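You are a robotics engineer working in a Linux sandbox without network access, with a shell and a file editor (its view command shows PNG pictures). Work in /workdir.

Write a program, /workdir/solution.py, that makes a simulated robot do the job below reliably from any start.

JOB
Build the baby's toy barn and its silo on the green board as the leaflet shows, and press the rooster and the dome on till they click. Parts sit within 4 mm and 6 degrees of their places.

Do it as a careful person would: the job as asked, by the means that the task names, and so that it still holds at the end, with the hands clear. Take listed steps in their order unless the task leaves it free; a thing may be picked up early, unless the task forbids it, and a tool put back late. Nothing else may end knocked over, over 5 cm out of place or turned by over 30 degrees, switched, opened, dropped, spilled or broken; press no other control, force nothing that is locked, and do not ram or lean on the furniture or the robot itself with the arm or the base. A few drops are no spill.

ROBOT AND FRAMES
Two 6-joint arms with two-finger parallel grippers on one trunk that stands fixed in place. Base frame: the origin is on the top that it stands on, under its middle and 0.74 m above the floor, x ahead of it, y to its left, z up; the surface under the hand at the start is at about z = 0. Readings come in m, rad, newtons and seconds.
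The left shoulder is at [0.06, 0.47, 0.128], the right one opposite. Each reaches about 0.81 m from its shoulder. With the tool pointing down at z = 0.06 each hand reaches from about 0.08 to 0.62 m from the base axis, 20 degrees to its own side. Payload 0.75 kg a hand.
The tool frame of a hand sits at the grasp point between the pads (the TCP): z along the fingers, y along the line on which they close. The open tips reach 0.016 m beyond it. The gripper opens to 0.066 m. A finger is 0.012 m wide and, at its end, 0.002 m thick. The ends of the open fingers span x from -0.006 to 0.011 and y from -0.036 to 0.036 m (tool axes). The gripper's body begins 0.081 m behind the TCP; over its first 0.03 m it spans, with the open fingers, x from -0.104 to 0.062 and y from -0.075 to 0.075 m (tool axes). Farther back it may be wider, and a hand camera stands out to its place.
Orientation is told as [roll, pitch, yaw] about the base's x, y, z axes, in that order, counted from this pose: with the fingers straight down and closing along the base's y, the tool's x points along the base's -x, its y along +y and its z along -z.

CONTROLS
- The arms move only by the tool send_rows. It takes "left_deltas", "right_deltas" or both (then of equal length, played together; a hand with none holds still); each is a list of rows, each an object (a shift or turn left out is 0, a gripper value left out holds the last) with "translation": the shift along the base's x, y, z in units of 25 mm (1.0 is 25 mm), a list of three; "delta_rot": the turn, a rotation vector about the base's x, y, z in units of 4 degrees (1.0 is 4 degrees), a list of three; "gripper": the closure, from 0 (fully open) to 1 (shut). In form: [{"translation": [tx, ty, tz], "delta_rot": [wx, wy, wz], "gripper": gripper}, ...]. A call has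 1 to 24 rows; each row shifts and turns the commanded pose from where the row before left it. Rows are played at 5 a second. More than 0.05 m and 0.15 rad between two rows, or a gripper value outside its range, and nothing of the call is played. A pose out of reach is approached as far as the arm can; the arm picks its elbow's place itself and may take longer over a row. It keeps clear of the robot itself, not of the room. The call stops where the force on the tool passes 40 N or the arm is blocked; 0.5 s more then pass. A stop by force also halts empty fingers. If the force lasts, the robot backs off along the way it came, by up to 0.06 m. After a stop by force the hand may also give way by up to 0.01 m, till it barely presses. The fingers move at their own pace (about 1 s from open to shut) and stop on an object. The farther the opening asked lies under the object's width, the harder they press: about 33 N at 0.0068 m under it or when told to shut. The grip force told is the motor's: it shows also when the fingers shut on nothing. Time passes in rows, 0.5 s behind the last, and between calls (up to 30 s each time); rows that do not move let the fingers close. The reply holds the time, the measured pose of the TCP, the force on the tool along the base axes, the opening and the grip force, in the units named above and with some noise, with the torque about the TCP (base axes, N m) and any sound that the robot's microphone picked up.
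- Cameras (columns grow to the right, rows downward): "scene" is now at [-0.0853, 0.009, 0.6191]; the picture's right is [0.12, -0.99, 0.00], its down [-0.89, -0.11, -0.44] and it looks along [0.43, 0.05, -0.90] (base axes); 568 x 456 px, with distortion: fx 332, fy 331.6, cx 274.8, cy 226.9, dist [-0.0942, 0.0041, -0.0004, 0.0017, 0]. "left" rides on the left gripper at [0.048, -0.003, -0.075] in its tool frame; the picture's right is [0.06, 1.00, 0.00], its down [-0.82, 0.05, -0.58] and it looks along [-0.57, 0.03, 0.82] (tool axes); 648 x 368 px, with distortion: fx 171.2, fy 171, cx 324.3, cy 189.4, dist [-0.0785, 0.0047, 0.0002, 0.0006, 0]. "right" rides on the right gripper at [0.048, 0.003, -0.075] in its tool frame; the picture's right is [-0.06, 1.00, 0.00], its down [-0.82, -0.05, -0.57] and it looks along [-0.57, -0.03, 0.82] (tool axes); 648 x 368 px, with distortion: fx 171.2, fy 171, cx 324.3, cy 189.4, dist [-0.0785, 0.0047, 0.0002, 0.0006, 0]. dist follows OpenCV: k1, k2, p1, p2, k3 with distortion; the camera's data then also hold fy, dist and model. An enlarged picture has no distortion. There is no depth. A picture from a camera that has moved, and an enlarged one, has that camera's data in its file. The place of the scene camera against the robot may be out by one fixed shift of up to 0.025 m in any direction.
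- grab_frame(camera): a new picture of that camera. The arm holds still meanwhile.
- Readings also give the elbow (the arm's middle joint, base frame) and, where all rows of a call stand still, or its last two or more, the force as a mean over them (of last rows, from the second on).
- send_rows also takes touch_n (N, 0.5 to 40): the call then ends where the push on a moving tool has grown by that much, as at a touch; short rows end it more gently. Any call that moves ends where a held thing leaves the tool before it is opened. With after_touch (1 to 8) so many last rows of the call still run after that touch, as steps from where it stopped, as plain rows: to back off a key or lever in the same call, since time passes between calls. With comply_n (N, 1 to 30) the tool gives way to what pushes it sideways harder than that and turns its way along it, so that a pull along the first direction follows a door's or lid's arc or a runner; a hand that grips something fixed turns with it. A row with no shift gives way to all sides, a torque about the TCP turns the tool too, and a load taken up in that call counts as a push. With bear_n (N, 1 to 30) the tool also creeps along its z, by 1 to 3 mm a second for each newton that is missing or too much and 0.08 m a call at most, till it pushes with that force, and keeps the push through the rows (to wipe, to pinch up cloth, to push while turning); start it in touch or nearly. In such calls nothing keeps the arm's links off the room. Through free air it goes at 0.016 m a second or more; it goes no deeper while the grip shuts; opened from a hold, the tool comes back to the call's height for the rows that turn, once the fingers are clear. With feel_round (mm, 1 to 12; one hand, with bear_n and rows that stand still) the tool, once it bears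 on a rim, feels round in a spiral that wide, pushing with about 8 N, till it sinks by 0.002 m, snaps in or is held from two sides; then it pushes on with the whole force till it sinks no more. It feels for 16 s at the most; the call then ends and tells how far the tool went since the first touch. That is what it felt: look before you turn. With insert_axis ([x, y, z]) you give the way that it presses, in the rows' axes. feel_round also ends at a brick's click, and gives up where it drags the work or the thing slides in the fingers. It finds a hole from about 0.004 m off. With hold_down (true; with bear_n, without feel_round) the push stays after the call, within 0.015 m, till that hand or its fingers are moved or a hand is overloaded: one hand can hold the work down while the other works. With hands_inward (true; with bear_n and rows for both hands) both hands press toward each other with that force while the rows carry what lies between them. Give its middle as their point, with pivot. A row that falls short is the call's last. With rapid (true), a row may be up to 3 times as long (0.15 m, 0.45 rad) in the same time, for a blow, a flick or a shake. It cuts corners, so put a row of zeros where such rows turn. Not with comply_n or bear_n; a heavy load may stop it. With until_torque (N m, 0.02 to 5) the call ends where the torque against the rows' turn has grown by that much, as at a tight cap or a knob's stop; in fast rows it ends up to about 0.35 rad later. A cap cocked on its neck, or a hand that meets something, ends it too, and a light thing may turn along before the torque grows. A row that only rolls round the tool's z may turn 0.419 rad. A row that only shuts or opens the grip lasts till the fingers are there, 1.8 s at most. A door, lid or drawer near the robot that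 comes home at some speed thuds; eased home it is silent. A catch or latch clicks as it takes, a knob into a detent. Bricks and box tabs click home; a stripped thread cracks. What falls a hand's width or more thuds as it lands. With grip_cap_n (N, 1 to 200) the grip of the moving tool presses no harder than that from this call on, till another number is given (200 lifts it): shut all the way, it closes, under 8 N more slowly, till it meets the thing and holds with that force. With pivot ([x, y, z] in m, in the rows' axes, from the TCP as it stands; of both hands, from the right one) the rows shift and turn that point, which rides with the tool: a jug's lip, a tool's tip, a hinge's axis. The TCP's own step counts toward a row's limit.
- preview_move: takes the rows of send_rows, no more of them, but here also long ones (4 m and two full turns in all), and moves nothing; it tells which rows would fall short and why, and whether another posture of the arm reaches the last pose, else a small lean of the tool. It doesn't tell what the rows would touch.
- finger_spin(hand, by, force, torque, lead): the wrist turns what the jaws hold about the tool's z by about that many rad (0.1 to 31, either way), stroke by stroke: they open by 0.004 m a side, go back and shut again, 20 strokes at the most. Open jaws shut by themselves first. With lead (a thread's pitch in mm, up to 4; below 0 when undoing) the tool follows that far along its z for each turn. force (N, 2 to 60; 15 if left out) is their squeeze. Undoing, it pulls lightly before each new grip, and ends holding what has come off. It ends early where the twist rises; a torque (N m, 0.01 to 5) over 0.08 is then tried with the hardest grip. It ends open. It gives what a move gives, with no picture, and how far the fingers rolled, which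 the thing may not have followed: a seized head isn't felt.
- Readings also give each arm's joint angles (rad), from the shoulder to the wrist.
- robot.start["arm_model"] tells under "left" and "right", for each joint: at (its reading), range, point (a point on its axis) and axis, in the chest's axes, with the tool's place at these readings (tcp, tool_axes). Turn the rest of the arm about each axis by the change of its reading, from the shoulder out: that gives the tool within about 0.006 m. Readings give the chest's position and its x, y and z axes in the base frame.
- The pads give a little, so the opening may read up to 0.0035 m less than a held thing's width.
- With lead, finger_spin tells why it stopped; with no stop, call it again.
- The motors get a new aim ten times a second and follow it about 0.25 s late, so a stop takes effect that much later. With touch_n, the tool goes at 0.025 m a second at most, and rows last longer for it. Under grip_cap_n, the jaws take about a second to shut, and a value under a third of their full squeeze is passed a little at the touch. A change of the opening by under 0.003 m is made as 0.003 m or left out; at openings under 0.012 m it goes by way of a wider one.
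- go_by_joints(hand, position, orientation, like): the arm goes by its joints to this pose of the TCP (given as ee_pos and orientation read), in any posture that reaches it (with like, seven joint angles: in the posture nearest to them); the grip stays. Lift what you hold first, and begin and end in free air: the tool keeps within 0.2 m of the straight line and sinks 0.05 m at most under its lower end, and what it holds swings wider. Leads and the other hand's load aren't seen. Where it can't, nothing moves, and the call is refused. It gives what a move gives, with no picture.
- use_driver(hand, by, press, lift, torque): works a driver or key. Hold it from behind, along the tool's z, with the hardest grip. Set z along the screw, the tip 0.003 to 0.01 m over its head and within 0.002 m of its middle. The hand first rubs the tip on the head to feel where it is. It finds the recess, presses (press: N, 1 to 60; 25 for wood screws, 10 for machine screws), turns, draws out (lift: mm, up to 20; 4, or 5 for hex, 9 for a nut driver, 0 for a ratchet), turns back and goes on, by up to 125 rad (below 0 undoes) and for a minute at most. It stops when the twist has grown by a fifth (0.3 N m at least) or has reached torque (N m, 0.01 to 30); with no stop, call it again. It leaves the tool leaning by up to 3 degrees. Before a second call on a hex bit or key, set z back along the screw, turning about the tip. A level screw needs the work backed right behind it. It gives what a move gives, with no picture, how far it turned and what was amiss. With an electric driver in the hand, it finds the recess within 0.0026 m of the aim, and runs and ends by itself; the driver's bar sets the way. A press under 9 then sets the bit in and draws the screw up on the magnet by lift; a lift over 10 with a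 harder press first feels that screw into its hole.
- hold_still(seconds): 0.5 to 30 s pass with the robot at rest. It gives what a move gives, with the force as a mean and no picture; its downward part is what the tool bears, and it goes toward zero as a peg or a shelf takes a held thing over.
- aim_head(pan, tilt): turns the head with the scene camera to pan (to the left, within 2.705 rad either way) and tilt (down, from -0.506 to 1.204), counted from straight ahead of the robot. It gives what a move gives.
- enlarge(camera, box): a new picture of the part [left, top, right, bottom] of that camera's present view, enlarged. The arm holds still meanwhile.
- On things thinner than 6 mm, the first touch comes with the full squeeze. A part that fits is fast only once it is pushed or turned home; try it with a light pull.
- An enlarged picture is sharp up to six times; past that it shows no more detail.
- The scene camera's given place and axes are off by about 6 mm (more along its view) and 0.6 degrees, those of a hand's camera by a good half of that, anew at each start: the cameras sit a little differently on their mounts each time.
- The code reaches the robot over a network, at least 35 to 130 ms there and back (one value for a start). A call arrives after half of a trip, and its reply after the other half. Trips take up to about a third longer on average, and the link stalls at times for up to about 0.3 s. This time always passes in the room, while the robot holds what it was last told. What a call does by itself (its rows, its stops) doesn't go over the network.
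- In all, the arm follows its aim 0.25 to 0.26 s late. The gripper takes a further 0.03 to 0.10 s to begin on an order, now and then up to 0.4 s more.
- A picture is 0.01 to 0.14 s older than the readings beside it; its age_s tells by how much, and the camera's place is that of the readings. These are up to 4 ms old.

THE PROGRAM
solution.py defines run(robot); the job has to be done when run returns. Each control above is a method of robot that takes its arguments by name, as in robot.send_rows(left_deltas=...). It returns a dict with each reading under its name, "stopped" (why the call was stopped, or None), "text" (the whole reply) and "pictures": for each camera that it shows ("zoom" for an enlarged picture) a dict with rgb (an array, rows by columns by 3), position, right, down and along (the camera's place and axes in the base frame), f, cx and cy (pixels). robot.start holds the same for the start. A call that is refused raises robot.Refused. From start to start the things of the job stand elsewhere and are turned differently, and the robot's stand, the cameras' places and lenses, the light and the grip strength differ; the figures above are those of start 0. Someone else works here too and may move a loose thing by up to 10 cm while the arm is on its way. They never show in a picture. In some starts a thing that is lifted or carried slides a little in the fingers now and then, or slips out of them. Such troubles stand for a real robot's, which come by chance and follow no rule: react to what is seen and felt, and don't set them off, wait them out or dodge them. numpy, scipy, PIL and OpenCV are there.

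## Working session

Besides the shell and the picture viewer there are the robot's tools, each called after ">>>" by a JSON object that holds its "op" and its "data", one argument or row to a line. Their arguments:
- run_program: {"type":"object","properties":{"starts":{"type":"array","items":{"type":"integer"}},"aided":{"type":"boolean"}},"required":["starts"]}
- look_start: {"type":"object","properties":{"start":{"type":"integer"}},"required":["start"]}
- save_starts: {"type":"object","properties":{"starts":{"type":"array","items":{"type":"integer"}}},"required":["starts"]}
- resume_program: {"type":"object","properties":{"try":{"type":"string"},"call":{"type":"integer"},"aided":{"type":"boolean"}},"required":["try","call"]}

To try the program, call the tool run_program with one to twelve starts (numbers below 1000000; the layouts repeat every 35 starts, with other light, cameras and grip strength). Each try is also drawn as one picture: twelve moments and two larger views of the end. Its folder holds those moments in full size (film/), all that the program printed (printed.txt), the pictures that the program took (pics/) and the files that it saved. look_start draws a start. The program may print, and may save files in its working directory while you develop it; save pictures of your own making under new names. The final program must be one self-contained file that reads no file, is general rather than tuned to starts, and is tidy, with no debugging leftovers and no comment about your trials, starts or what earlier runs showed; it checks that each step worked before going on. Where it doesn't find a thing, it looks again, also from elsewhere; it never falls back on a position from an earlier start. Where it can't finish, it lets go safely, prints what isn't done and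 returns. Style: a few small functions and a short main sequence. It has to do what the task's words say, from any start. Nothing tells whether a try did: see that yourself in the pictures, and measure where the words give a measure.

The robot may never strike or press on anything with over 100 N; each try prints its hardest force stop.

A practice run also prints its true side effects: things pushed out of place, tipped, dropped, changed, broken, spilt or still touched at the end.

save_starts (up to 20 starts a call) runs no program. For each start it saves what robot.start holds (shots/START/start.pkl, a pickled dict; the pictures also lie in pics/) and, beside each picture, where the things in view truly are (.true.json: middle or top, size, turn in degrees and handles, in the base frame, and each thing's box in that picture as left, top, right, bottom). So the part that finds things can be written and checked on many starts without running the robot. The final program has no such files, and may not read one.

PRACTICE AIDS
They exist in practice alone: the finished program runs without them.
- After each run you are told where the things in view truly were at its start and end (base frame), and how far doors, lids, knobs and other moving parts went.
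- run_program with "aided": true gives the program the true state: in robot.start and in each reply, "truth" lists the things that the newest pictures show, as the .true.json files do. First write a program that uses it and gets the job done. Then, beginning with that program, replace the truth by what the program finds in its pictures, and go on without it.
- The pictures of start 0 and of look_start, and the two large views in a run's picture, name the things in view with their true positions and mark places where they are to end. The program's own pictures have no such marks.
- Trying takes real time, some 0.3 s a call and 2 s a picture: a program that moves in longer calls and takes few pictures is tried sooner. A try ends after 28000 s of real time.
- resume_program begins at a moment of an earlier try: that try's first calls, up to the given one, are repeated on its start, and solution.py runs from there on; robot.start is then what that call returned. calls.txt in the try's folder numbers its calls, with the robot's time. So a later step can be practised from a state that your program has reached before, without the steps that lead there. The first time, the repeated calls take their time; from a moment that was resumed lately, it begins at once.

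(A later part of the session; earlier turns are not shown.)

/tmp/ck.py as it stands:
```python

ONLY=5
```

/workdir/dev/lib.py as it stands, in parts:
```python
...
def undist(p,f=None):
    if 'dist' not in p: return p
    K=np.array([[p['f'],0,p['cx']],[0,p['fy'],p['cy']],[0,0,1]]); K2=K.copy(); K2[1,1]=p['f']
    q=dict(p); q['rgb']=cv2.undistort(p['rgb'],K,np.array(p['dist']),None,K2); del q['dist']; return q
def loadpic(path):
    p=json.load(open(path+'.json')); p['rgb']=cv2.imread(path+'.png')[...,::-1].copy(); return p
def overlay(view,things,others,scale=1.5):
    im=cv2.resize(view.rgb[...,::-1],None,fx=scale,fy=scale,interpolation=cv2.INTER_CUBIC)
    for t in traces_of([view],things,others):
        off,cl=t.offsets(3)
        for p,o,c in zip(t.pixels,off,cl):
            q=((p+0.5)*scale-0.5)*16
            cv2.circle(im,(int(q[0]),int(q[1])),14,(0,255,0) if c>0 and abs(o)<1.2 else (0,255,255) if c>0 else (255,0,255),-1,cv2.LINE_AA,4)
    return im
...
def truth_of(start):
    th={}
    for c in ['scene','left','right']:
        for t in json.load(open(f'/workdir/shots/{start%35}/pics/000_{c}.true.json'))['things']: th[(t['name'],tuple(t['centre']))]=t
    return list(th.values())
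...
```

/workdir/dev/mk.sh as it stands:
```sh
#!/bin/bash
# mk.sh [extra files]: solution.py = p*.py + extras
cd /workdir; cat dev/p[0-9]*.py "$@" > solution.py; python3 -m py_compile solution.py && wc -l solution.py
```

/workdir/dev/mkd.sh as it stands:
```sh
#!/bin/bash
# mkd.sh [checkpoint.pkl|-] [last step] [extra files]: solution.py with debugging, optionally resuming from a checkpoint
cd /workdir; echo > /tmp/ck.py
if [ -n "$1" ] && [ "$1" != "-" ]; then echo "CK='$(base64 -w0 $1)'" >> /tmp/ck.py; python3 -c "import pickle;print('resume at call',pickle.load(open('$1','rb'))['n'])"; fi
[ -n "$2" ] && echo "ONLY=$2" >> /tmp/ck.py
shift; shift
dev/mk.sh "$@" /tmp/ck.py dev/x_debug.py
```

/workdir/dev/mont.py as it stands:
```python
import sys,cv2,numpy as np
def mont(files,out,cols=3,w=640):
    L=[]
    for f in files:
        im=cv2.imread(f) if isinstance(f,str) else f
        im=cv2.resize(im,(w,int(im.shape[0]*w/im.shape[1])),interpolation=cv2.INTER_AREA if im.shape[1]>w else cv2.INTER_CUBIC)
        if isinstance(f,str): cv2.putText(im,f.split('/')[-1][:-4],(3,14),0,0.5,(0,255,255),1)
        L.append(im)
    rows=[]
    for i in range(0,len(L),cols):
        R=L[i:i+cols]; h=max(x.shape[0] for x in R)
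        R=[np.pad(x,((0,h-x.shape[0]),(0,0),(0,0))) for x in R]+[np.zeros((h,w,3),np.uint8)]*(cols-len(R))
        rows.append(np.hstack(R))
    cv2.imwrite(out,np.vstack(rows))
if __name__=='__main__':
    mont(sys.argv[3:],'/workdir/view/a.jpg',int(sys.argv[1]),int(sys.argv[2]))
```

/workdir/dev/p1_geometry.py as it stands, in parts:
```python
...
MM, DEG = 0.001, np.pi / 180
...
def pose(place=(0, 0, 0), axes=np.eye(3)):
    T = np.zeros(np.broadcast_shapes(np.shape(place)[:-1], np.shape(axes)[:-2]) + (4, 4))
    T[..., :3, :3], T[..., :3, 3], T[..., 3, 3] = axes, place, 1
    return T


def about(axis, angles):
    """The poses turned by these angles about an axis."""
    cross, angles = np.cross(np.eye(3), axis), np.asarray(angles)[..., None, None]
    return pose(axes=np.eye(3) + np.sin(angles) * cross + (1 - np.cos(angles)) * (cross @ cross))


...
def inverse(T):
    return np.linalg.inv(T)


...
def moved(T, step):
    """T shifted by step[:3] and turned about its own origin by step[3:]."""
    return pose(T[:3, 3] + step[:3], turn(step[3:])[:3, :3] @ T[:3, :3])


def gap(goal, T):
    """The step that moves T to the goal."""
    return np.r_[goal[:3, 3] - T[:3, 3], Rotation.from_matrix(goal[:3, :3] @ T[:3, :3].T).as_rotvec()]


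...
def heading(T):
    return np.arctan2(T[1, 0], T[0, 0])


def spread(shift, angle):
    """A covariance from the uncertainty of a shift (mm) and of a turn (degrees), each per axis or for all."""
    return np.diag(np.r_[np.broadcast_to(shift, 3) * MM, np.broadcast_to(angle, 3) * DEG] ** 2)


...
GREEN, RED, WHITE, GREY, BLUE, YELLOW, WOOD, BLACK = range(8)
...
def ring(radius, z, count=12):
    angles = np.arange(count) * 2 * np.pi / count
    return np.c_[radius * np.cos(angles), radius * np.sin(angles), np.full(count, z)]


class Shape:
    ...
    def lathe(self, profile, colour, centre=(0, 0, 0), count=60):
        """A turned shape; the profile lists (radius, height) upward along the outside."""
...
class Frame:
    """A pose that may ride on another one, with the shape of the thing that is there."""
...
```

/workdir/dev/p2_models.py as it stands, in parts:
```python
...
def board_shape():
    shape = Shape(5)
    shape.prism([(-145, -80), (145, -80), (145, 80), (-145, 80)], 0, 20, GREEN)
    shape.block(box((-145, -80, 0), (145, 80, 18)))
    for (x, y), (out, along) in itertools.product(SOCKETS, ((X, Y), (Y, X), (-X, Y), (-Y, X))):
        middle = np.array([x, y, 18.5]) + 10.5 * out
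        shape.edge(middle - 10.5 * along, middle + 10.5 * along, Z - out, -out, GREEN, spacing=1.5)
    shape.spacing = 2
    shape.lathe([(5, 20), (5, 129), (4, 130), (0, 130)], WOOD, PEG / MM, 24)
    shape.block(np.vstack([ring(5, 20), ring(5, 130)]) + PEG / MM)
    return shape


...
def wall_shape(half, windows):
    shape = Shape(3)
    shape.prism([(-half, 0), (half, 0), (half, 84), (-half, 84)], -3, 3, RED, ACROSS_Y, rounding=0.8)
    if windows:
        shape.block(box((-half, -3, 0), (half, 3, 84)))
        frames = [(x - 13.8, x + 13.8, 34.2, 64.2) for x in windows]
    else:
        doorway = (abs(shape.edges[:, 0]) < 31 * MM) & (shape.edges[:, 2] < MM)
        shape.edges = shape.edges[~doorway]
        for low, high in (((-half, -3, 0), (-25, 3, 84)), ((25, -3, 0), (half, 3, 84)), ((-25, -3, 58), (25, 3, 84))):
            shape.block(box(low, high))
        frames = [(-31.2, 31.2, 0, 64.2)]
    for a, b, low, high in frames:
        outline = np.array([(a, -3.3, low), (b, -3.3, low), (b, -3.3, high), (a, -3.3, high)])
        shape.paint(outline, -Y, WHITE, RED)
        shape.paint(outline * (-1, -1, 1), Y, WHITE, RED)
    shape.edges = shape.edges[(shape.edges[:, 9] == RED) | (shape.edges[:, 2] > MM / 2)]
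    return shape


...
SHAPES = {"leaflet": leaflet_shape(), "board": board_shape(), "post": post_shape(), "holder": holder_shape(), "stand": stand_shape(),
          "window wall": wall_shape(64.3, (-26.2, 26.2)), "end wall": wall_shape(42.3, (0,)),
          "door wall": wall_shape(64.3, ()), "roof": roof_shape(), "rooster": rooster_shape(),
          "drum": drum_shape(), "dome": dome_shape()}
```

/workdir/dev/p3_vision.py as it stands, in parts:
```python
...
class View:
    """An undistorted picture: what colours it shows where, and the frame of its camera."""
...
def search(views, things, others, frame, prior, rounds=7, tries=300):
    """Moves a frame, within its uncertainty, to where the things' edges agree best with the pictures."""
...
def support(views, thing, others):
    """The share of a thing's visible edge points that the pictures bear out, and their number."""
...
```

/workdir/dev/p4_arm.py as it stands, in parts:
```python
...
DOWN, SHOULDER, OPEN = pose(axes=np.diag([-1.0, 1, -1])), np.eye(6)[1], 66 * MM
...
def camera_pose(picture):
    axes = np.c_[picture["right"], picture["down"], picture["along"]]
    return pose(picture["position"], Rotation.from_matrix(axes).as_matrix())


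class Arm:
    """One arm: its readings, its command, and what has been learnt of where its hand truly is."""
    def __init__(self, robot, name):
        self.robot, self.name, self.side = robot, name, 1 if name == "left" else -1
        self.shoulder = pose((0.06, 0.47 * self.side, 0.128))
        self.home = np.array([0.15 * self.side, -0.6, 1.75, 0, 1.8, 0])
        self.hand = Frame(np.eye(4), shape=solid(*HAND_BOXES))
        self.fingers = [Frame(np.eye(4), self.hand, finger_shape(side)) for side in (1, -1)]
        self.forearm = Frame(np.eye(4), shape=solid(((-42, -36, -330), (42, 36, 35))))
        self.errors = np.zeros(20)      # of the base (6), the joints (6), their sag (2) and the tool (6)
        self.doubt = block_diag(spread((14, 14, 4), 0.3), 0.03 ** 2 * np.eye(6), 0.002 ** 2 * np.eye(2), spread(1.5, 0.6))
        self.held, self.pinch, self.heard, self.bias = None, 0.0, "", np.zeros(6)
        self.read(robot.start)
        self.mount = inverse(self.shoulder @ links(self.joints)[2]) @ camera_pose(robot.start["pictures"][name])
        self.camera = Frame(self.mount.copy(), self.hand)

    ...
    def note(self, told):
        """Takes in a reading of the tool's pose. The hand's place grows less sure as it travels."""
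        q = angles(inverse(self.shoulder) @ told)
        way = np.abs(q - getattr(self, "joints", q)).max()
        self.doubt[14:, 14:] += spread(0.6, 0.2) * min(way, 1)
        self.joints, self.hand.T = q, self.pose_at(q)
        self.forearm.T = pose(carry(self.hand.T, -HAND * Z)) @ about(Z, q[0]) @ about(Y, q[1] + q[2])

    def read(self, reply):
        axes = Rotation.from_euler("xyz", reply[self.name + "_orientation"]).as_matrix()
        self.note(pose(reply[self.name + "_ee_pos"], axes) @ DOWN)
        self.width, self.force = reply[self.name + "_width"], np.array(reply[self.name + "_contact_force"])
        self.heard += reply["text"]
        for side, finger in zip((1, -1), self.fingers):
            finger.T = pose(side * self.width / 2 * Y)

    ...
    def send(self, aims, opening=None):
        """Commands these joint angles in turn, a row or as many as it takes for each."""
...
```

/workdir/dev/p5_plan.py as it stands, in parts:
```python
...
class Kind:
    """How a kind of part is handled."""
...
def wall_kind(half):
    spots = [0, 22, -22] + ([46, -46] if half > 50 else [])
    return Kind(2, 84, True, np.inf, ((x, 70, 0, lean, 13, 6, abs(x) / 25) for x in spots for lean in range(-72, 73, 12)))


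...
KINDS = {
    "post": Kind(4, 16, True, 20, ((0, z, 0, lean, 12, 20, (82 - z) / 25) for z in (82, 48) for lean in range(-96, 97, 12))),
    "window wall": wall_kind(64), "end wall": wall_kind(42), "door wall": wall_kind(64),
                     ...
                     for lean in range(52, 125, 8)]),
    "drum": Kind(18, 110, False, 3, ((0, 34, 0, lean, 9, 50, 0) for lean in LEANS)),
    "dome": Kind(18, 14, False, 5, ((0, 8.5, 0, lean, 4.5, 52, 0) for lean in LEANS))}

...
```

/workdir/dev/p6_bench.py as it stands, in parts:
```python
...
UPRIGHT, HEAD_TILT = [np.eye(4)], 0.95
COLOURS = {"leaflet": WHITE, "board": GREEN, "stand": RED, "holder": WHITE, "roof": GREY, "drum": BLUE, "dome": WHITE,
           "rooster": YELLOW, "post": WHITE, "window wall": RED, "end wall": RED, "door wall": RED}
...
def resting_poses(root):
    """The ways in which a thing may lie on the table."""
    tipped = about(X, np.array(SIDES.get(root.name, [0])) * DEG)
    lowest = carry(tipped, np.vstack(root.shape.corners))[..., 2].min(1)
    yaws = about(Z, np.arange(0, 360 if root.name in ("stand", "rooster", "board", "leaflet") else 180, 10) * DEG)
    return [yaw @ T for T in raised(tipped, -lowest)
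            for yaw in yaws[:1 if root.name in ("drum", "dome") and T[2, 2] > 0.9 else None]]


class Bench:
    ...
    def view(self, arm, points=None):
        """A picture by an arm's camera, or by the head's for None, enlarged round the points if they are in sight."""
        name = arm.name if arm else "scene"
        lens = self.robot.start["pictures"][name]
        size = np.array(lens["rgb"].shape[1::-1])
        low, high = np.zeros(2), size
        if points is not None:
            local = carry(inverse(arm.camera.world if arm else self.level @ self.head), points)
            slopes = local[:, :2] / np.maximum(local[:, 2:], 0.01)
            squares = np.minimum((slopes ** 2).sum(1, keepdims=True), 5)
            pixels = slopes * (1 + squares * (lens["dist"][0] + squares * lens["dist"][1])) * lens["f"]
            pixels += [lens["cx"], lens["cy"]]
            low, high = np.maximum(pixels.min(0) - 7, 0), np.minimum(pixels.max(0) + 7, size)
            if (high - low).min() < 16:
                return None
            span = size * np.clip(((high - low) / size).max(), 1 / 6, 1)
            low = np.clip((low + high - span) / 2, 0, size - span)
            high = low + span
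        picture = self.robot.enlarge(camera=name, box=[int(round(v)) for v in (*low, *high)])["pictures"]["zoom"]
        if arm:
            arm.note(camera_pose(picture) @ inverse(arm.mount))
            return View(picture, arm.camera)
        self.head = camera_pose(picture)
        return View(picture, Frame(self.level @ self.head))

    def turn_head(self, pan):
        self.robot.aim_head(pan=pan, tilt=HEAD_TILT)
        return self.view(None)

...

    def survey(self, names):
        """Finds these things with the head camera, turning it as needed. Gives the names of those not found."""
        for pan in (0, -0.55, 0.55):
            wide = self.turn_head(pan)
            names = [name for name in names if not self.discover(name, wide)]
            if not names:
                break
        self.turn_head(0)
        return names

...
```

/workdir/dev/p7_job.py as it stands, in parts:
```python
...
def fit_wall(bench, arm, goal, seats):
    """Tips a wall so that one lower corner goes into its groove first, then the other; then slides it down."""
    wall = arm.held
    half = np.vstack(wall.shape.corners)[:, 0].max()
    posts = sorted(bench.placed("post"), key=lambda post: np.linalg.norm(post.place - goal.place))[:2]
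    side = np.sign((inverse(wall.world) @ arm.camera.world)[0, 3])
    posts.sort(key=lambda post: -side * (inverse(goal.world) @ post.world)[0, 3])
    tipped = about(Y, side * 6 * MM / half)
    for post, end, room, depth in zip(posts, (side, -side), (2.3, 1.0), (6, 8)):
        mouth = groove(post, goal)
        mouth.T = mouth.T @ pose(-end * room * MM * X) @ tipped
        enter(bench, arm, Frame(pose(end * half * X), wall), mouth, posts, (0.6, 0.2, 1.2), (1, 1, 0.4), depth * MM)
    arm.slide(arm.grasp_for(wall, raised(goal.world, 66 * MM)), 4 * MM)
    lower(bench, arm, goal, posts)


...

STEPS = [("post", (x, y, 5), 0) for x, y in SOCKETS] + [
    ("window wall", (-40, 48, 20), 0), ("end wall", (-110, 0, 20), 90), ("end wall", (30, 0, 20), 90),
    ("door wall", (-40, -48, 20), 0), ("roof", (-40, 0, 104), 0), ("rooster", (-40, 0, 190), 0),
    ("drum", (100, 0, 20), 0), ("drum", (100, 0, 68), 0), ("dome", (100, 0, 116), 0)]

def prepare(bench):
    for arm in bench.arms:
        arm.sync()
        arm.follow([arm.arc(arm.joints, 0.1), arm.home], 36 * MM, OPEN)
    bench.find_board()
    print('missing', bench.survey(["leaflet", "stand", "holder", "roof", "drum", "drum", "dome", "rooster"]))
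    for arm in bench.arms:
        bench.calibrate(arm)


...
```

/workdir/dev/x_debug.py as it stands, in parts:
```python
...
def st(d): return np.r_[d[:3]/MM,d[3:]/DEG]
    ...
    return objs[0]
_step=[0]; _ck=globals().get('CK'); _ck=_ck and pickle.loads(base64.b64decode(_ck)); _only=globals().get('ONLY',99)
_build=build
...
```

```bash
cd /workdir; python3 - <<'E'
p='dev/p2_models.py'; s=open(p).read()
s=s.replace("(-145, 80)], 0, 20, GREEN)","(-145, 80)], 2.6, 22, GREEN)").replace("(145, 80, 18)))","(145, 80, 20)))").replace("np.array([x, y, 18.5])","np.array([x, y, 20.6])")
s=s.replace("shape.lathe([(5, 20), (5, 129), (4, 130), (0, 130)]","shape.lathe([(5, 22), (5, 129), (4, 130), (0, 130)]").replace("ring(5, 20), ring(5, 130)","ring(5, 22), ring(5, 130)")
s=s.replace("(x - 13.8, x + 13.8, 34.2, 64.2)","(x - 13, x + 13, 35.6, 64.1)").replace("(-26.2, 26.2)","(-25.85, 25.85)")
open(p,'w').write(s)
p='dev/p5_plan.py'; s=open(p).read()
s=s.replace('"post": Kind(4, 16,','"post": Kind(4, 14,').replace('return Kind(2, 84, True','return Kind(2, 85, True').replace('"drum": Kind(18, 110,','"drum": Kind(18, 108,').replace('"dome": Kind(18, 14,','"dome": Kind(18, 12,')
open(p,'w').write(s)
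p='dev/p4_arm.py'; s=open(p).read()
s=s.replace('''        self.read(robot.start)
''','''        self.skew = np.zeros(6)         # from the tool's reading to what the camera's data tell, which is steadier
        self.read(robot.start)
''')
s=s.replace('''    def read(self, reply):
        axes = Rotation.from_euler("xyz", reply[self.name + "_orientation"]).as_matrix()
        self.note(pose(reply[self.name + "_ee_pos"], axes) @ DOWN)
''','''    def read(self, reply, picture=None):
        axes = Rotation.from_euler("xyz", reply[self.name + "_orientation"]).as_matrix()
        told = pose(reply[self.name + "_ee_pos"], axes) @ DOWN
        if picture:
            self.skew = gap(camera_pose(picture) @ inverse(self.mount), told)
        self.note(moved(told, self.skew))
''')
open(p,'w').write(s)
p='dev/p6_bench.py'; s=open(p).read()
s=s.replace('''        picture = self.robot.enlarge(camera=name, box=[int(round(v)) for v in (*low, *high)])["pictures"]["zoom"]
        if arm:
            arm.note(camera_pose(picture) @ inverse(arm.mount))
''','''        reply = self.robot.enlarge(camera=name, box=[int(round(v)) for v in (*low, *high)])
        picture = reply["pictures"]["zoom"]
        if arm:
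            arm.read(reply, picture)
''')
open(p,'w').write(s)
p='dev/p7_job.py'; s=open(p).read()
s=s.replace("(x, y, 5), 0)","(x, y, 8), 0)").replace(", 20), ",", 22), ").replace("(-40, 0, 104)","(-40, 0, 106)").replace("(-40, 0, 190)","(-40, 0, 192)").replace("(100, 0, 68)","(100, 0, 70)").replace("(100, 0, 116)","(100, 0, 118)")
s=s.replace("(0.6, 0.2, 1.2), (1, 1, 0.4), depth * MM)","(0.8, 0.2, 1.5), (1.2, 2, 0.5), depth * MM)")
open(p,'w').write(s)
p='dev/x_debug.py'; s=open(p).read()
s=s.replace("_step=[0];",'''_settle=Arm.settle
def settle(self,goal,frame,shift,angle,*a):
    log=[]; send=self.send
    def spy(*b,**k):
        send(*b,**k); log.append(st(gap(inverse(goal)@frame.world,np.eye(4))))
    log.append(st(gap(inverse(goal)@frame.world,np.eye(4)))); self.send=spy
    try: _settle(self,goal,frame,shift,angle,*a)
    finally: del self.send
    tol=np.r_[np.broadcast_to(shift,3),np.broadcast_to(angle,3)]
    print('     settle',len(log)-1,' '.join('%s%.1f'%('xyzabc'[abs(l/tol).argmax()],(l/tol)[abs(l/tol).argmax()]) for l in log))
Arm.settle=settle
_step=[0];''')
open(p,'w').write(s)
E
grep -n "STEPS = " -A4 dev/p7_job.py; dev/mkd.sh - 9
```

```text
226:STEPS = [("post", (x, y, 8), 0) for x, y in SOCKETS] + [
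227-    ("window wall", (-40, 48, 22), 0), ("end wall", (-110, 0, 22), 90), ("end wall", (30, 0, 22), 90),
228-    ("door wall", (-40, -48, 22), 0), ("roof", (-40, 0, 106), 0), ("rooster", (-40, 0, 192), 0),
229-    ("drum", (100, 0, 22), 0), ("drum", (100, 0, 70), 0), ("dome", (100, 0, 118), 0)]
230-
1604 solution.py
```

>>> {"op": "run_program", "data": {
  "starts": [29],
  "aided": true
}}

```text
start 29: the program ran to its end; ended at 25 s after 35 calls; force stops 0; side effects: none; picture: runs/013_start29/film.png
truly, at the start (base frame, m): barn board middle [0.237, -0.015, 0.065], turned -90.0 degrees; window wall middle [0.386, 0.237, 0.05], turned -85.0 degrees; end wall middle [0.336, 0.233, 0.05], turned -85.0 degrees; end wall middle [0.286, 0.229, 0.05], turned -85.0 degrees; door wall middle [0.237, 0.225, 0.05], turned -85.0 degrees; corner post middle [0.271, 0.364, 0.055], turned -84.0 degrees; corner post middle [0.327, 0.37, 0.055], turned -84.0 degrees; corner post middle [0.383, 0.376, 0.055], turned -84.0 degrees; corner post middle [0.438, 0.382, 0.055], turned -84.0 degrees; barn roof middle [0.39, -0.315, 0.049], turned -90.0 degrees; silo drum middle [0.138, -0.219, 0.024], turned -143.0 degrees; silo drum middle [0.393, -0.061, 0.024], turned -56.0 degrees; rooster vane middle [0.53, -0.243, 0.006], turned 92.0 degrees; silo dome middle [0.193, -0.324, 0.017], turned -96.0 degrees; slotted stand middle [0.311, 0.231, 0.011], turned -85.0 degrees; barn leaflet middle [0.595, 0.049, 0.133], turned -91.0 degrees
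truly, at the end (base frame, m): barn board middle [0.237, -0.015, 0.065], turned -90.0 degrees; window wall middle [0.386, 0.237, 0.05], turned -85.0 degrees; end wall middle [0.336, 0.233, 0.05], turned -85.0 degrees; end wall middle [0.286, 0.229, 0.05], turned -85.0 degrees; door wall middle [0.237, 0.225, 0.05], turned -85.0 degrees; corner post middle [0.271, 0.364, 0.055], turned -84.0 degrees; corner post middle [0.327, 0.37, 0.055], turned -84.0 degrees; corner post middle [0.383, 0.376, 0.055], turned -84.0 degrees; corner post middle [0.438, 0.382, 0.055], turned -84.0 degrees; barn roof middle [0.39, -0.315, 0.049], turned -90.0 degrees; silo drum middle [0.138, -0.219, 0.024], turned -143.0 degrees; silo drum middle [0.393, -0.061, 0.024], turned -56.0 degrees; rooster vane middle [0.53, -0.243, 0.006], turned 92.0 degrees; silo dome middle [0.193, -0.324, 0.017], turned -96.0 degrees; post holder middle [0.355, 0.373, 0.01], turned -84.0 degrees; slotted stand middle [0.311, 0.231, 0.011], turned -85.0 degrees
S001 c7 board True [233.5 -18.6  28.5] yaw -89.5 pics 1 cpu 0.7
S002 c13 leaflet False [0. 0. 0.] yaw 0.0 pics 4 cpu 0.3
S003 c14 stand True [306.9 227.2  -0.1] yaw -85.3 pics 1 cpu 1.1
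S004 c15 holder True [352.2 371.1  -2.6] yaw 96.1 pics 1 cpu 1.2
S005 c16 roof True [ 386.8 -318.3    2.5] yaw 90.4 pics 1 cpu 0.7
S006 c17 drum True [ 135.6 -224.5   -2.3] yaw -2.0 pics 1 cpu 0.3
S007 c18 drum True [389.8 -65.   -0.4] yaw -2.2 pics 1 cpu 0.3
S008 c19 dome True [ 190.  -328.3    0.4] yaw -0.4 pics 1 cpu 0.1
S009 c20 rooster True [ 502.1 -245.8    9.9] yaw 91.4 pics 1 cpu 0.6
S010 c26 leaflet False [0. 0. 0.] yaw 0.0 pics 4 cpu 0.6
S011 c32 leaflet False [0. 0. 0.] yaw 0.0 pics 4 cpu 0.8
missing ['leaflet']
Traceback (most recent call last):
  File "solution.py", line 1603, in run
    try: _run(Spy(robot))
         ~~~~^^^^^^^^^^^^
  File "solution.py", line 1492, in run
    prepare(bench)
    ~~~~~~~^^^^^^^
  File "solution.py", line 1487, in prepare
    bench.calibrate(arm)
    ~~~~~~~~~~~~~~~^^^^^
  File "solution.py", line 1242, in calibrate
    views, prior = [self.view(arm, carry(arm.hand.T, box((-8, -42, -14), (16, 42, 20)) * MM))], spread(4, 0.01)
                    ~~~~~~~~~^^^^^^^^^^^^^^^^^^^^^^^^^^^^^^^^^^^^^^^^^^^^^^^^^^^^^^^^^^^^^^^^
  File "solution.py", line 1129, in view
    arm.read(reply, picture)
    ~~~~~~~~^^^^^^^^^^^^^^^^
  File "solution.py", line 714, in read
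    axes = Rotation.from_euler("xyz", reply[self.name + "_orientation"]).as_matrix()
                                      ~~~~~^^^^^^^^^^^^^^^^^^^^^^^^^^^^
KeyError: 'left_orientation'
```

```bash
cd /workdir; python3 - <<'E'
p='dev/p4_arm.py'; s=open(p).read()
s=s.replace('''    def read(self, reply, picture=None):
        axes = Rotation.from_euler("xyz", reply[self.name + "_orientation"]).as_matrix()
        told = pose(reply[self.name + "_ee_pos"], axes) @ DOWN
        if picture:
            self.skew = gap(camera_pose(picture) @ inverse(self.mount), told)
        self.note(moved(told, self.skew))
''','''    def note_camera(self, picture):
        self.skew = gap(camera_pose(picture) @ inverse(self.mount), self.told)
        self.note(moved(self.told, self.skew))

    def read(self, reply):
        axes = Rotation.from_euler("xyz", reply[self.name + "_orientation"]).as_matrix()
        self.told = pose(reply[self.name + "_ee_pos"], axes) @ DOWN
        self.note(moved(self.told, self.skew))
''')
open(p,'w').write(s)
p='dev/p6_bench.py'; s=open(p).read()
s=s.replace('''        reply = self.robot.enlarge(camera=name, box=[int(round(v)) for v in (*low, *high)])
        picture = reply["pictures"]["zoom"]
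        if arm:
            arm.read(reply, picture)
''','''        picture = self.robot.enlarge(camera=name, box=[int(round(v)) for v in (*low, *high)])["pictures"]["zoom"]
        if arm:
            arm.note_camera(picture)
''')
open(p,'w').write(s)
E
cat > dev/v4.py <<'E'
exec(open('/workdir/dev/lib.py').read())
def find(wide,screens,zz=0.1):
    leaflet=Frame(np.eye(4),None,SHAPES['leaflet'],'leaflet'); fits=[]
    for x,y in itertools.product(np.arange(0.42,0.66,0.06),np.arange(-0.28,0.3,0.08)):
        leaflet.T=pose((x,y,0))@about(Z,-90*DEG)
        for scale in (1,0.3):
            score=search([wide],[leaflet],screens,leaflet,spread((30*scale,40*scale,zz),(0.1,0.1,10*scale)),rounds=5,tries=200)
        fits.append((score,leaflet.T))
    fits.sort(key=lambda f:-f[0]); leaflet.T=fits[0][1]
    return leaflet,[round(f[0],2) for f in fits[:6]]
ims=[]
for run,s,lv in (('011_start29',29,(-.0006,-.003,-.0285)),('011_start6',6,(0,0,0))):
    p=loadpic(f'runs/{run}/pics/007_zoom'); wide=View(p,Frame(pose(lv)@camera_pose(p))); t0=time.time()
    l,sc=find(wide,[],10); print(s,l.place*1000,heading(l.T)/DEG,sc,support([wide],l,[]),time.time()-t0,[(t['centre'],t['yaw']) for t in truth_of(s) if 'leaf' in t['name']])
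    ims.append(overlay(wide,[l],[],1)); ims.append(cv2.cvtColor((wide.colours[...,WHITE]*255).astype(np.uint8),8))
for s in (0,1,2,4,5,7,8,9):
    p=undist(loadpic(f'shots/{s}/pics/000_scene')); wide=View(p,Frame(camera_pose(p)))
    l,sc=find(wide,[],10); print(s,l.place*1000,heading(l.T)/DEG,sc,support([wide],l,[]),[(t['centre'],t['yaw']) for t in truth_of(s) if 'leaf' in t['name']])
    ims.append(overlay(wide,[l],[],1))
mont(ims,'view/a.jpg',4,450)
E
python3 dev/v4.py
```

```text
29 [492.49  43.7    5.76] -90.70190773583175 [np.float64(0.64), np.float64(0.64), np.float64(0.64), np.float64(0.64), np.float64(0.64), np.float64(0.64)] (np.float64(0.8333333333333334), 144) 1.3161828517913818 [([0.595, 0.049, 0.133], -91.0)]
6 [472.06 -15.06  18.52] -79.12992560809313 [np.float64(0.63), np.float64(0.63), np.float64(0.62), np.float64(0.62), np.float64(0.62), np.float64(0.62)] (np.float64(0.7297297297297297), 148) 1.1913750171661377 [([0.561, -0.007, 0.133], -80.0)]
0 [520.74 121.98  19.72] -95.68026827856663 [np.float64(0.69), np.float64(0.69), np.float64(0.69), np.float64(0.68), np.float64(0.68), np.float64(0.67)] (np.float64(0.7738095238095238), 84) []
1 [ 536.18 -140.54   26.42] -83.12355756960412 [np.float64(0.49), np.float64(0.49), np.float64(0.49), np.float64(0.49), np.float64(0.49), np.float64(0.49)] (np.float64(0.7152777777777778), 144) []
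2 [534.54   8.24  12.31] -101.16666302010084 [np.float64(0.56), np.float64(0.55), np.float64(0.55), np.float64(0.55), np.float64(0.55), np.float64(0.55)] (np.float64(0.696969696969697), 99) []
4 [498.55 -52.01   7.39] -82.62141165758129 [np.float64(0.66), np.float64(0.66), np.float64(0.66), np.float64(0.66), np.float64(0.66), np.float64(0.66)] (np.float64(0.7291666666666666), 96) []
5 [533.05 128.37   9.08] -89.28242122149216 [np.float64(0.6), np.float64(0.6), np.float64(0.6), np.float64(0.59), np.float64(0.59), np.float64(0.59)] (np.float64(0.6666666666666666), 93) [([0.628, 0.128, 0.133], -90.0)]
7 [535.22 195.33  20.93] -88.66880423410832 [np.float64(0.55), np.float64(0.55), np.float64(0.55), np.float64(0.55), np.float64(0.55), np.float64(0.55)] (np.float64(0.8194444444444444), 144) []
8 [517.31  -5.52  19.19] -88.90740986187511 [np.float64(0.54), np.float64(0.52), np.float64(0.48), np.float64(0.47), np.float64(0.47), np.float64(0.47)] (np.float64(0.6218487394957983), 119) [([0.613, 0.011, 0.133], -89.0)]
9 [544.   -24.81  30.74] -85.72130131195439 [np.float64(0.52), np.float64(0.51), np.float64(0.51), np.float64(0.5), np.float64(0.5), np.float64(0.5)] (np.float64(0.7638888888888888), 144) []
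```

View /workdir/view/a.jpg

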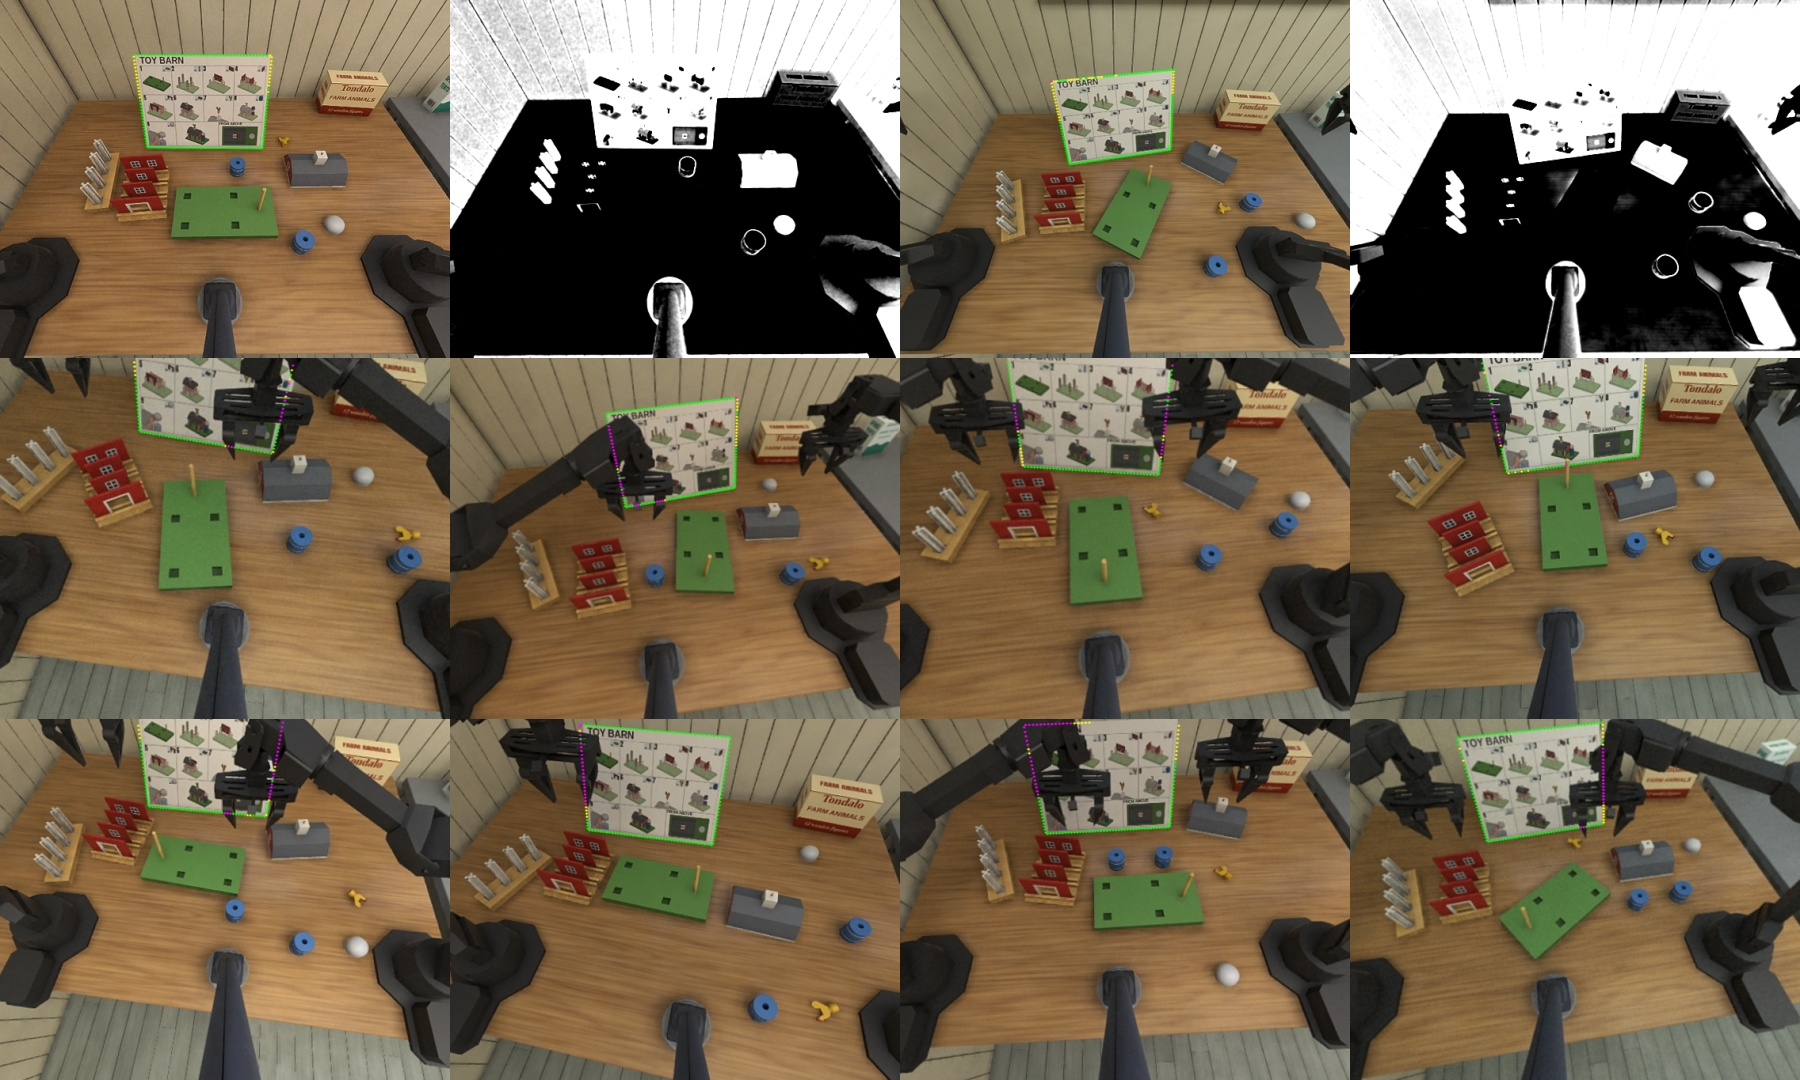

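```bash
cd /workdir; python3 - <<'E'
p='dev/p6_bench.py'; s=open(p).read()
s=s.replace('''    def survey(self, names):''','''    def find_leaflet(self):
        """Finds the leaflet, which stands facing the robot, so as to keep clear of it."""
        leaflet, wide, fits = Frame(np.eye(4), None, SHAPES["leaflet"], "leaflet"), self.turn_head(0), []
        for x, y in itertools.product(np.arange(0.42, 0.66, 0.07), np.arange(-0.3, 0.31, 0.1)):
            leaflet.T = pose((x, y, 0)) @ about(Z, -90 * DEG)
            for scale in (1, 0.3):
                score = search([wide], [leaflet], [], leaflet, spread((30, 40, 3), (0.1, 0.1, 10)) * scale ** 2, 5, 200)
            fits.append((score, leaflet.T))
        score, leaflet.T = max(fits, key=lambda fit: fit[0])
        self.things += [leaflet] * bool(score > 0.3)

    def survey(self, names):''')
s=s.replace('''COLOURS = {"leaflet": WHITE, "board": GREEN,''','''COLOURS = {"board": GREEN,''').replace('''("stand", "rooster", "board", "leaflet")''','''("stand", "rooster", "board")''')
open(p,'w').write(s)
p='dev/p7_job.py'; s=open(p).read()
s=s.replace('''    print('missing', bench.survey(["leaflet", "stand",''','''    bench.find_leaflet()
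    print('missing', bench.survey(["stand",''')
open(p,'w').write(s)
E
dev/mkd.sh - 9
```

```text
1617 solution.py
```

>>> {"op": "run_program", "data": {
  "starts": [29],
  "aided": true
}}

```text
start 29: the program ran to its end; ended at 538 s after 447 calls; force stops 0; side effects: none; picture: runs/014_start29/film.png
truly, at the start (base frame, m): barn board middle [0.237, -0.015, 0.065], turned -90.0 degrees; window wall middle [0.386, 0.237, 0.05], turned -85.0 degrees; end wall middle [0.336, 0.233, 0.05], turned -85.0 degrees; end wall middle [0.286, 0.229, 0.05], turned -85.0 degrees; door wall middle [0.237, 0.225, 0.05], turned -85.0 degrees; corner post middle [0.271, 0.364, 0.055], turned -84.0 degrees; corner post middle [0.327, 0.37, 0.055], turned -84.0 degrees; corner post middle [0.383, 0.376, 0.055], turned -84.0 degrees; corner post middle [0.438, 0.382, 0.055], turned -84.0 degrees; barn roof middle [0.39, -0.315, 0.049], turned -90.0 degrees; silo drum middle [0.138, -0.219, 0.024], turned -143.0 degrees; silo drum middle [0.393, -0.061, 0.024], turned -56.0 degrees; rooster vane middle [0.53, -0.243, 0.006], turned 92.0 degrees; silo dome middle [0.193, -0.324, 0.017], turned -96.0 degrees; slotted stand middle [0.311, 0.231, 0.011], turned -85.0 degrees; barn leaflet middle [0.595, 0.049, 0.133], turned -91.0 degrees
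truly, at the end (base frame, m): barn board middle [0.237, -0.015, 0.065], turned -90.0 degrees; window wall middle [0.285, 0.025, 0.064], turned 90.0 degrees; end wall middle [0.237, 0.095, 0.064], turned 0.0 degrees; end wall middle [0.237, -0.045, 0.064], turned 0.0 degrees; door wall middle [0.189, 0.024, 0.064], turned -90.0 degrees; corner post middle [0.189, -0.045, 0.058], turned 0.0 degrees; corner post middle [0.286, -0.045, 0.058], turned 0.0 degrees; corner post middle [0.189, 0.095, 0.058], turned 91.0 degrees; corner post middle [0.285, 0.095, 0.058], turned 90.0 degrees; barn roof middle [0.236, 0.025, 0.149], turned -90.0 degrees; silo drum middle [0.138, -0.219, 0.024], turned -143.0 degrees; silo drum middle [0.393, -0.061, 0.024], turned -56.0 degrees; rooster vane middle [0.53, -0.243, 0.006], turned 92.0 degrees; silo dome middle [0.193, -0.324, 0.017], turned -96.0 degrees; post holder middle [0.353, 0.373, 0.01], turned -84.0 degrees; slotted stand middle [0.311, 0.231, 0.011], turned -85.0 degrees
   lower [ 0.6  0.6 65.7 -0.1 -0.1 -0.1] F [-1.5  6.9 -2.9]
L095 c405 t483 l cpu1.0 hand[-0.3 -0.1 -0.1 0. -0.1 0. ] board[0.1 -0.1 0. -0. -0.  0. ]0.97/184 door [0.2 -0. -0.2 0. -0.  0. ]0.80/208 post[0.2 -0.  0. -0.  0.2 0.7]0.95/307 post[0.  0. -0. -0.3 0.1 0.1]0.89/124
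   lower [ 0.4  0.7 37.6  0.3 -0.2 -0.2] F [-0.3  1.4  1.2]
L096 c408 t486 l cpu1.1 hand[0.1 0.3 0.1 -0.  0.1 0.1] board[-0. -0. 0. -0. -0. 0.]0.93/138 door [0.3 -0.1 -0.1 0.1 0.2 -0.1]0.79/144 post[0. -0. -0.  0.1 -0.  0. ]0.96/270 post[0.2 -0. -0.  0.1 -0.1 0.3]0.79/170
   lower [ 0.3 -0.1  6.2  0.   0.3  0.2] F [ 0.6 -0.5  1.8]
L097 c411 t489 l cpu1.0 hand[0.2 -0.  0. -0. -0.  0.1] board[0.  0.1 0. -0. -0.  0. ]0.93/136 door [0.2 0.1 0.1 -0.1 0.2 -0. ]0.74/148 post[0.1 0. -0. -0.2 -0.  0.1]0.91/299 post[0.1 0. -0. -0.1 0.5 0.1]0.83/144
   lower [ 0.3  0.6  0.2  0.2  0.1 -0.1] F [0.4 0.8 2.5]
L098 c415 t494 l cpu1.0 hand[0.1 0.1 0.2 -0.1 -0. -0. ] board[0.1 0.1 -0.1 0. -0. -0. ]0.95/154 door [0.2 -0. -1.2 -0.1 0.3 0. ]0.78/245
PLACED door wall [ 0.5  0.6 -1.   0.   0.4 -0.1]
==== STEP 9 roof call 415 t494
LEG roof right cost 0.1 passed False spot False axis [ 0.2  0.  -1. ] [ 0.8  0.  83.3]
L099 c419 t504 r cpu0.5 hand[0. 0.7 0.8 0.1 0.1 0.2] roof[-0.  0.  0. -0. -0. -0.1]0.89/862
L100 c422 t506 r cpu0.5 hand[-0. -0.1 0.3 0. -0.1 0. ] roof[-0. 0. 0. 0. 0. 0.]0.84/806
     settle 0 x-0.6
L101 c427 t512 r cpu0.3 hand[-0.1 -0.2 -0.2 0.1 -0. -0. ] roof[-0.1 0. -0.2 -0.1 0.1 -0. ]0.79/655
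L102 c430 t517 r cpu1.0 hand[0.2 -0.6 0.1 -0. -0.1 -0.1] board[-0.1 -0. -0.1 -0.  0. -0. ]0.97/335 roof[0.2 -0.  0.1 -0.  0.  0. ]0.80/537
   miss [-1.5 -0.8 16.8  0.   0.6 -0.3]
     settle 3 x-1.6 y-1.2 z-2.2 z-0.9
L103 c436 t523 r cpu0.9 hand[0.1 -0.1 -0.3 0. -0.1 -0.1] board[0.2 0. -0.1 -0. -0. -0.1]1.00/8 roof[-0.1 0. -0. -0.  0.1 -0. ]0.81/533
   miss [ 0.1 -0.2 -1.5 -0.2  0.3  0.1]
L104 c439 t525 r cpu0.9 hand[0.2 -0.2 -0.3 0.1 -0.1 -0.1] board[-0. -0. -0.1 -0.  0.  0.1]0.89/9 roof[-0.1 -0.  0.  0. -0. -0. ]0.81/532
   sunk [-0.  -0.2 -7.4  0.   0.9  0.1] F [ 0.2  0.1 -0.2]
   lower [-0.  -0.2  2.6  0.   0.9  0.1] F [ 0.2  0.1 -0.2]
L105 c442 t527 r cpu0.8 hand[0.  0.1 -0. -0.1 -0.1 0.1] board[-0.1 -0.1 -0. -0.  0. -0. ]0.77/13 roof[0. -0. -0. 0. 0. -0.]0.82/532
   lower [-0.5  0.3 -1.9 -0.   0.2 -0. ] F [ 2.8 10.3 -0.1]
L106 c446 t532 r cpu1.1 hand[-0.7 0.3 0.5 -0.1 0.1 -0.1] board[0.2 0.1 -0.1 -0.  0.  0.1]0.71/21 roof[0.3 0.7 -3.2 0.2 0.2 -0.3]0.90/736
PLACED roof [-0.8 -0.4 -5.1 -0.2  0.  -0.3]
```

```bash
cd /workdir; grep -v "^L[0-9]\|^S[0-9]" runs/014_start29/printed.txt | sed -n '/STEP 4/,/STEP 9/p' | cut -c1-200; python3 dev/mont.py 2 900 runs/014_start29/L{098,102,104,106}.jpg
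```

```text
==== STEP 4 post call 148 t178
LEG post left cost 0.0 passed False spot False axis [ 0.  0. -1.] [ 2.5  0.  86. ]
     settle 0 a0.3
   miss [ 1.3 -0.2 18.4 -0.5 -0.2  0. ]
     settle 3 y1.8 z-1.5 y1.2 y-0.5
   miss [ 0.  -0.2 -0.8 -0.3  0.  -0.1]
   sunk [ 0.4 -0.1 -7.2 -0.6 -0.  -0.1] F [-1.9  5.2 -0.5]
   lower [ 0.4 -0.1  6.8 -0.6 -0.  -0.1] F [-1.9  5.2 -0.5]
   lower [ 0.6  0.7  0.8 -0.  -0.1 -0.1] F [ 2.7 -9.2  0.4]
PLACED post [ 0.7  0.5 -0.1 -0.  -0.2  0.1]
==== STEP 5 window wall call 179 t217
LEG window wall left cost 0.5 passed False spot False axis [-0.2  0.  -1. ] [-1.8  0.  73.5]
     settle 0 y0.5
   miss [-2.5  2.4 17.1 -0.2 -6.1 -0.2]
     settle 5 y2.7 y-2.5 z-1.1 y1.9 y-1.7 x-0.7
   miss [-0.8 -0.2 -0.1 -0.5 -0.4  0.2]
   sunk [-0.3 -0.  -3.8 -0.1 -0.9  0.1] F [-1.3  2.7 -1. ]
   miss [-2.5 -0.2  1.4 -0.  -1.4  0.2]
     settle 1 x-3.1 b-0.9
   miss [-0.7 -0.  -0.  -0.1 -1.8  0.1]
   sunk [ 0.1  0.3 -9.5  0.5 -2.5 -0.1] F [-2.2  4.  -0.5]
   lower [-1.2  0.6 67.9 -0.1  0.4  0.1] F [-2.5  6.3 -2.4]
   lower [-1.1 -0.2 37.9  0.1  0.  -0.2] F [ 1.3 -1.4  2.5]
   lower [-0.3 -0.9  7.7 -0.2  0.2  0. ] F [0.3 1.3 2.6]
   lower [-1.1 -1.1 -1.8 -0.2  0.4 -0. ] F [0.9 0.4 9.6]
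PLACED window wall [-0.5 -0.3 -1.1  0.   0.1  0.2]
==== STEP 6 end wall call 226 t278
LEG end wall left cost 0.6 passed False spot False axis [ 0.  0. -1.] [-2.5  0.  73. ]
     settle 0 x0.4
   miss [-1.9 -0.4 20.2  0.2 -7.9 -0.4]
     settle 10 y-5.8 y-4.4 y-1.7 y-2.2 y1.5 y-1.2 y-2.4 y-2.4 y-1.9 y-1.9 z-0.5
   miss [-0.7 -0.5 -0.8 -0.1  0.4  0. ]
     settle 1 y-2.7 y-0.7
   miss [-1.  -0.1 -1.3  0.1  0.7 -0.2]
   sunk [-0.8 -0.  -7.2  1.1  1.4  0.1] F [-2.2  4.6 -2.1]
   miss [-2.9  0.7  2.1  1.1  1.4  0.2]
     settle 13 x-3.7 y7.0 y1.8 y5.4 z1.3 y1.9 y6.0 y-4.9 y2.7 y-2.0 y1.6 y2.7 y1.8 a0.9
   miss [-0.1 -0.1  1.3  1.   1.3  0. ]
   sunk [ 0.7  0.1 -7.9  2.1  2.5  0.2] F [-2.3  2.3  1. ]
   lower [ 0.4 -1.4 62.2  0.2  0.3 -0.1] F [ 4.  -5.7  0. ]
   lower [ 0.5 -0.6 33.5 -0.2 -0.2 -0.2] F [ 0.3 -0.2  1.7]
   lower [ 0.7 -2.4  0.1 -0.6 -0.8 -0. ] F [ 0.8 -1.4 10.4]
PLACED end wall [ 1.7 -1.3 -0.1 -0.4 -1.4  0.3]
==== STEP 7 end wall call 290 t357
LEG end wall left cost 2.3 passed False spot False axis [ 0.4  0.  -0.9] [ 1.1  0.  73.8]
     settle 0 x-0.9
   miss [ 2.4  0.8 19.1  0.6  8.5 -0.2]
     settle 4 y-4.0 y1.6 y-1.3 y3.2 x0.7
   miss [ 0.9  0.4  0.9 -0.1  0.1 -0. ]
     settle 7 y2.0 y-1.7 y2.8 z1.2 z1.6 y2.3 y-4.3 y0.6
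   miss [-0.4 -0.2 -0.1 -0.2  0.2 -0. ]
   sunk [-1.3  0.5 -8.2  0.8  0.1 -0.2] F [-0.9  4.7  0.3]
   miss [ 0.9  0.5  0.4  1.2 -0.  -0.3]
     settle 1 y2.4 a0.9
   miss [ 0.9 -0.3  0.2  1.1 -0.1  0.1]
   sunk [-1.8  0.1 -9.3  1.6 -0.1  0.2] F [-0.3  1.2  2.1]
   lower [ 0.7 -1.1 62.9  0.2 -0.2  0. ] F [-0.1  2.9 -3.6]
   lower [-0.6  0.2 29.9  0.3  0.1 -0.1] F [ 1.4 -5.  -0.3]
   lower [-0.9 -0.2  0.3  0.   0.6 -0.4] F [-2.   2.7  4.4]
PLACED end wall [-0.8 -0.2  0.6 -0.1  0.6 -0.7]
==== STEP 8 door wall call 340 t415
LEG door wall left cost 0.0 passed False spot False axis [ 0.  0. -1.] [ 2.5  0.  73. ]
     settle 0 x-0.5
   miss [-2.6  0.5  6.  -0.2  6.3  0.1]
     settle 4 y7.3 y2.3 y1.8 y1.8 y-0.7
   miss [ 0.9 -0.4 -1.1  0.5  0.6  0.2]
     settle 8 y-1.9 x1.6 x1.4 y-2.2 y2.7 y1.3 y-3.0 y-1.6 y-0.8
   miss [ 0.2 -0.5 -0.5  0.2  0.7  0. ]
     settle 12 y-2.3 y-1.3 y2.1 y2.0 y2.0 y2.1 y2.1 y1.0 y-1.9 z1.2 y-1.9 y1.5 z0.9
   miss [-0.1  0.2  1.   0.2  0.6  0.1]
   sunk [ 2.1  0.7 -6.2  0.1  2.4 -0.2] F [-1.2  3.6 -1.7]
   miss [ 2.4  0.3 -0.2 -0.5  1.  -0.3]
     settle 8 x3.0 y-1.5 y-4.9 y-1.3 y-1.3 x1.7 y-1.9 y-2.4 z1.0
   miss [ 0.8  0.2  1.2 -0.6  1.6 -0.2]
   sunk [ -0.7   0.  -10.9  -1.5   2.9  -0.3] F [-1.5  5.3 -0.6]
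   lower [ 0.6  0.6 65.7 -0.1 -0.1 -0.1] F [-1.5  6.9 -2.9]
   lower [ 0.4  0.7 37.6  0.3 -0.2 -0.2] F [-0.3  1.4  1.2]
   lower [ 0.3 -0.1  6.2  0.   0.3  0.2] F [ 0.6 -0.5  1.8]
   lower [ 0.3  0.6  0.2  0.2  0.1 -0.1] F [0.4 0.8 2.5]
PLACED door wall [ 0.5  0.6 -1.   0.   0.4 -0.1]
==== STEP 9 roof call 415 t494
```

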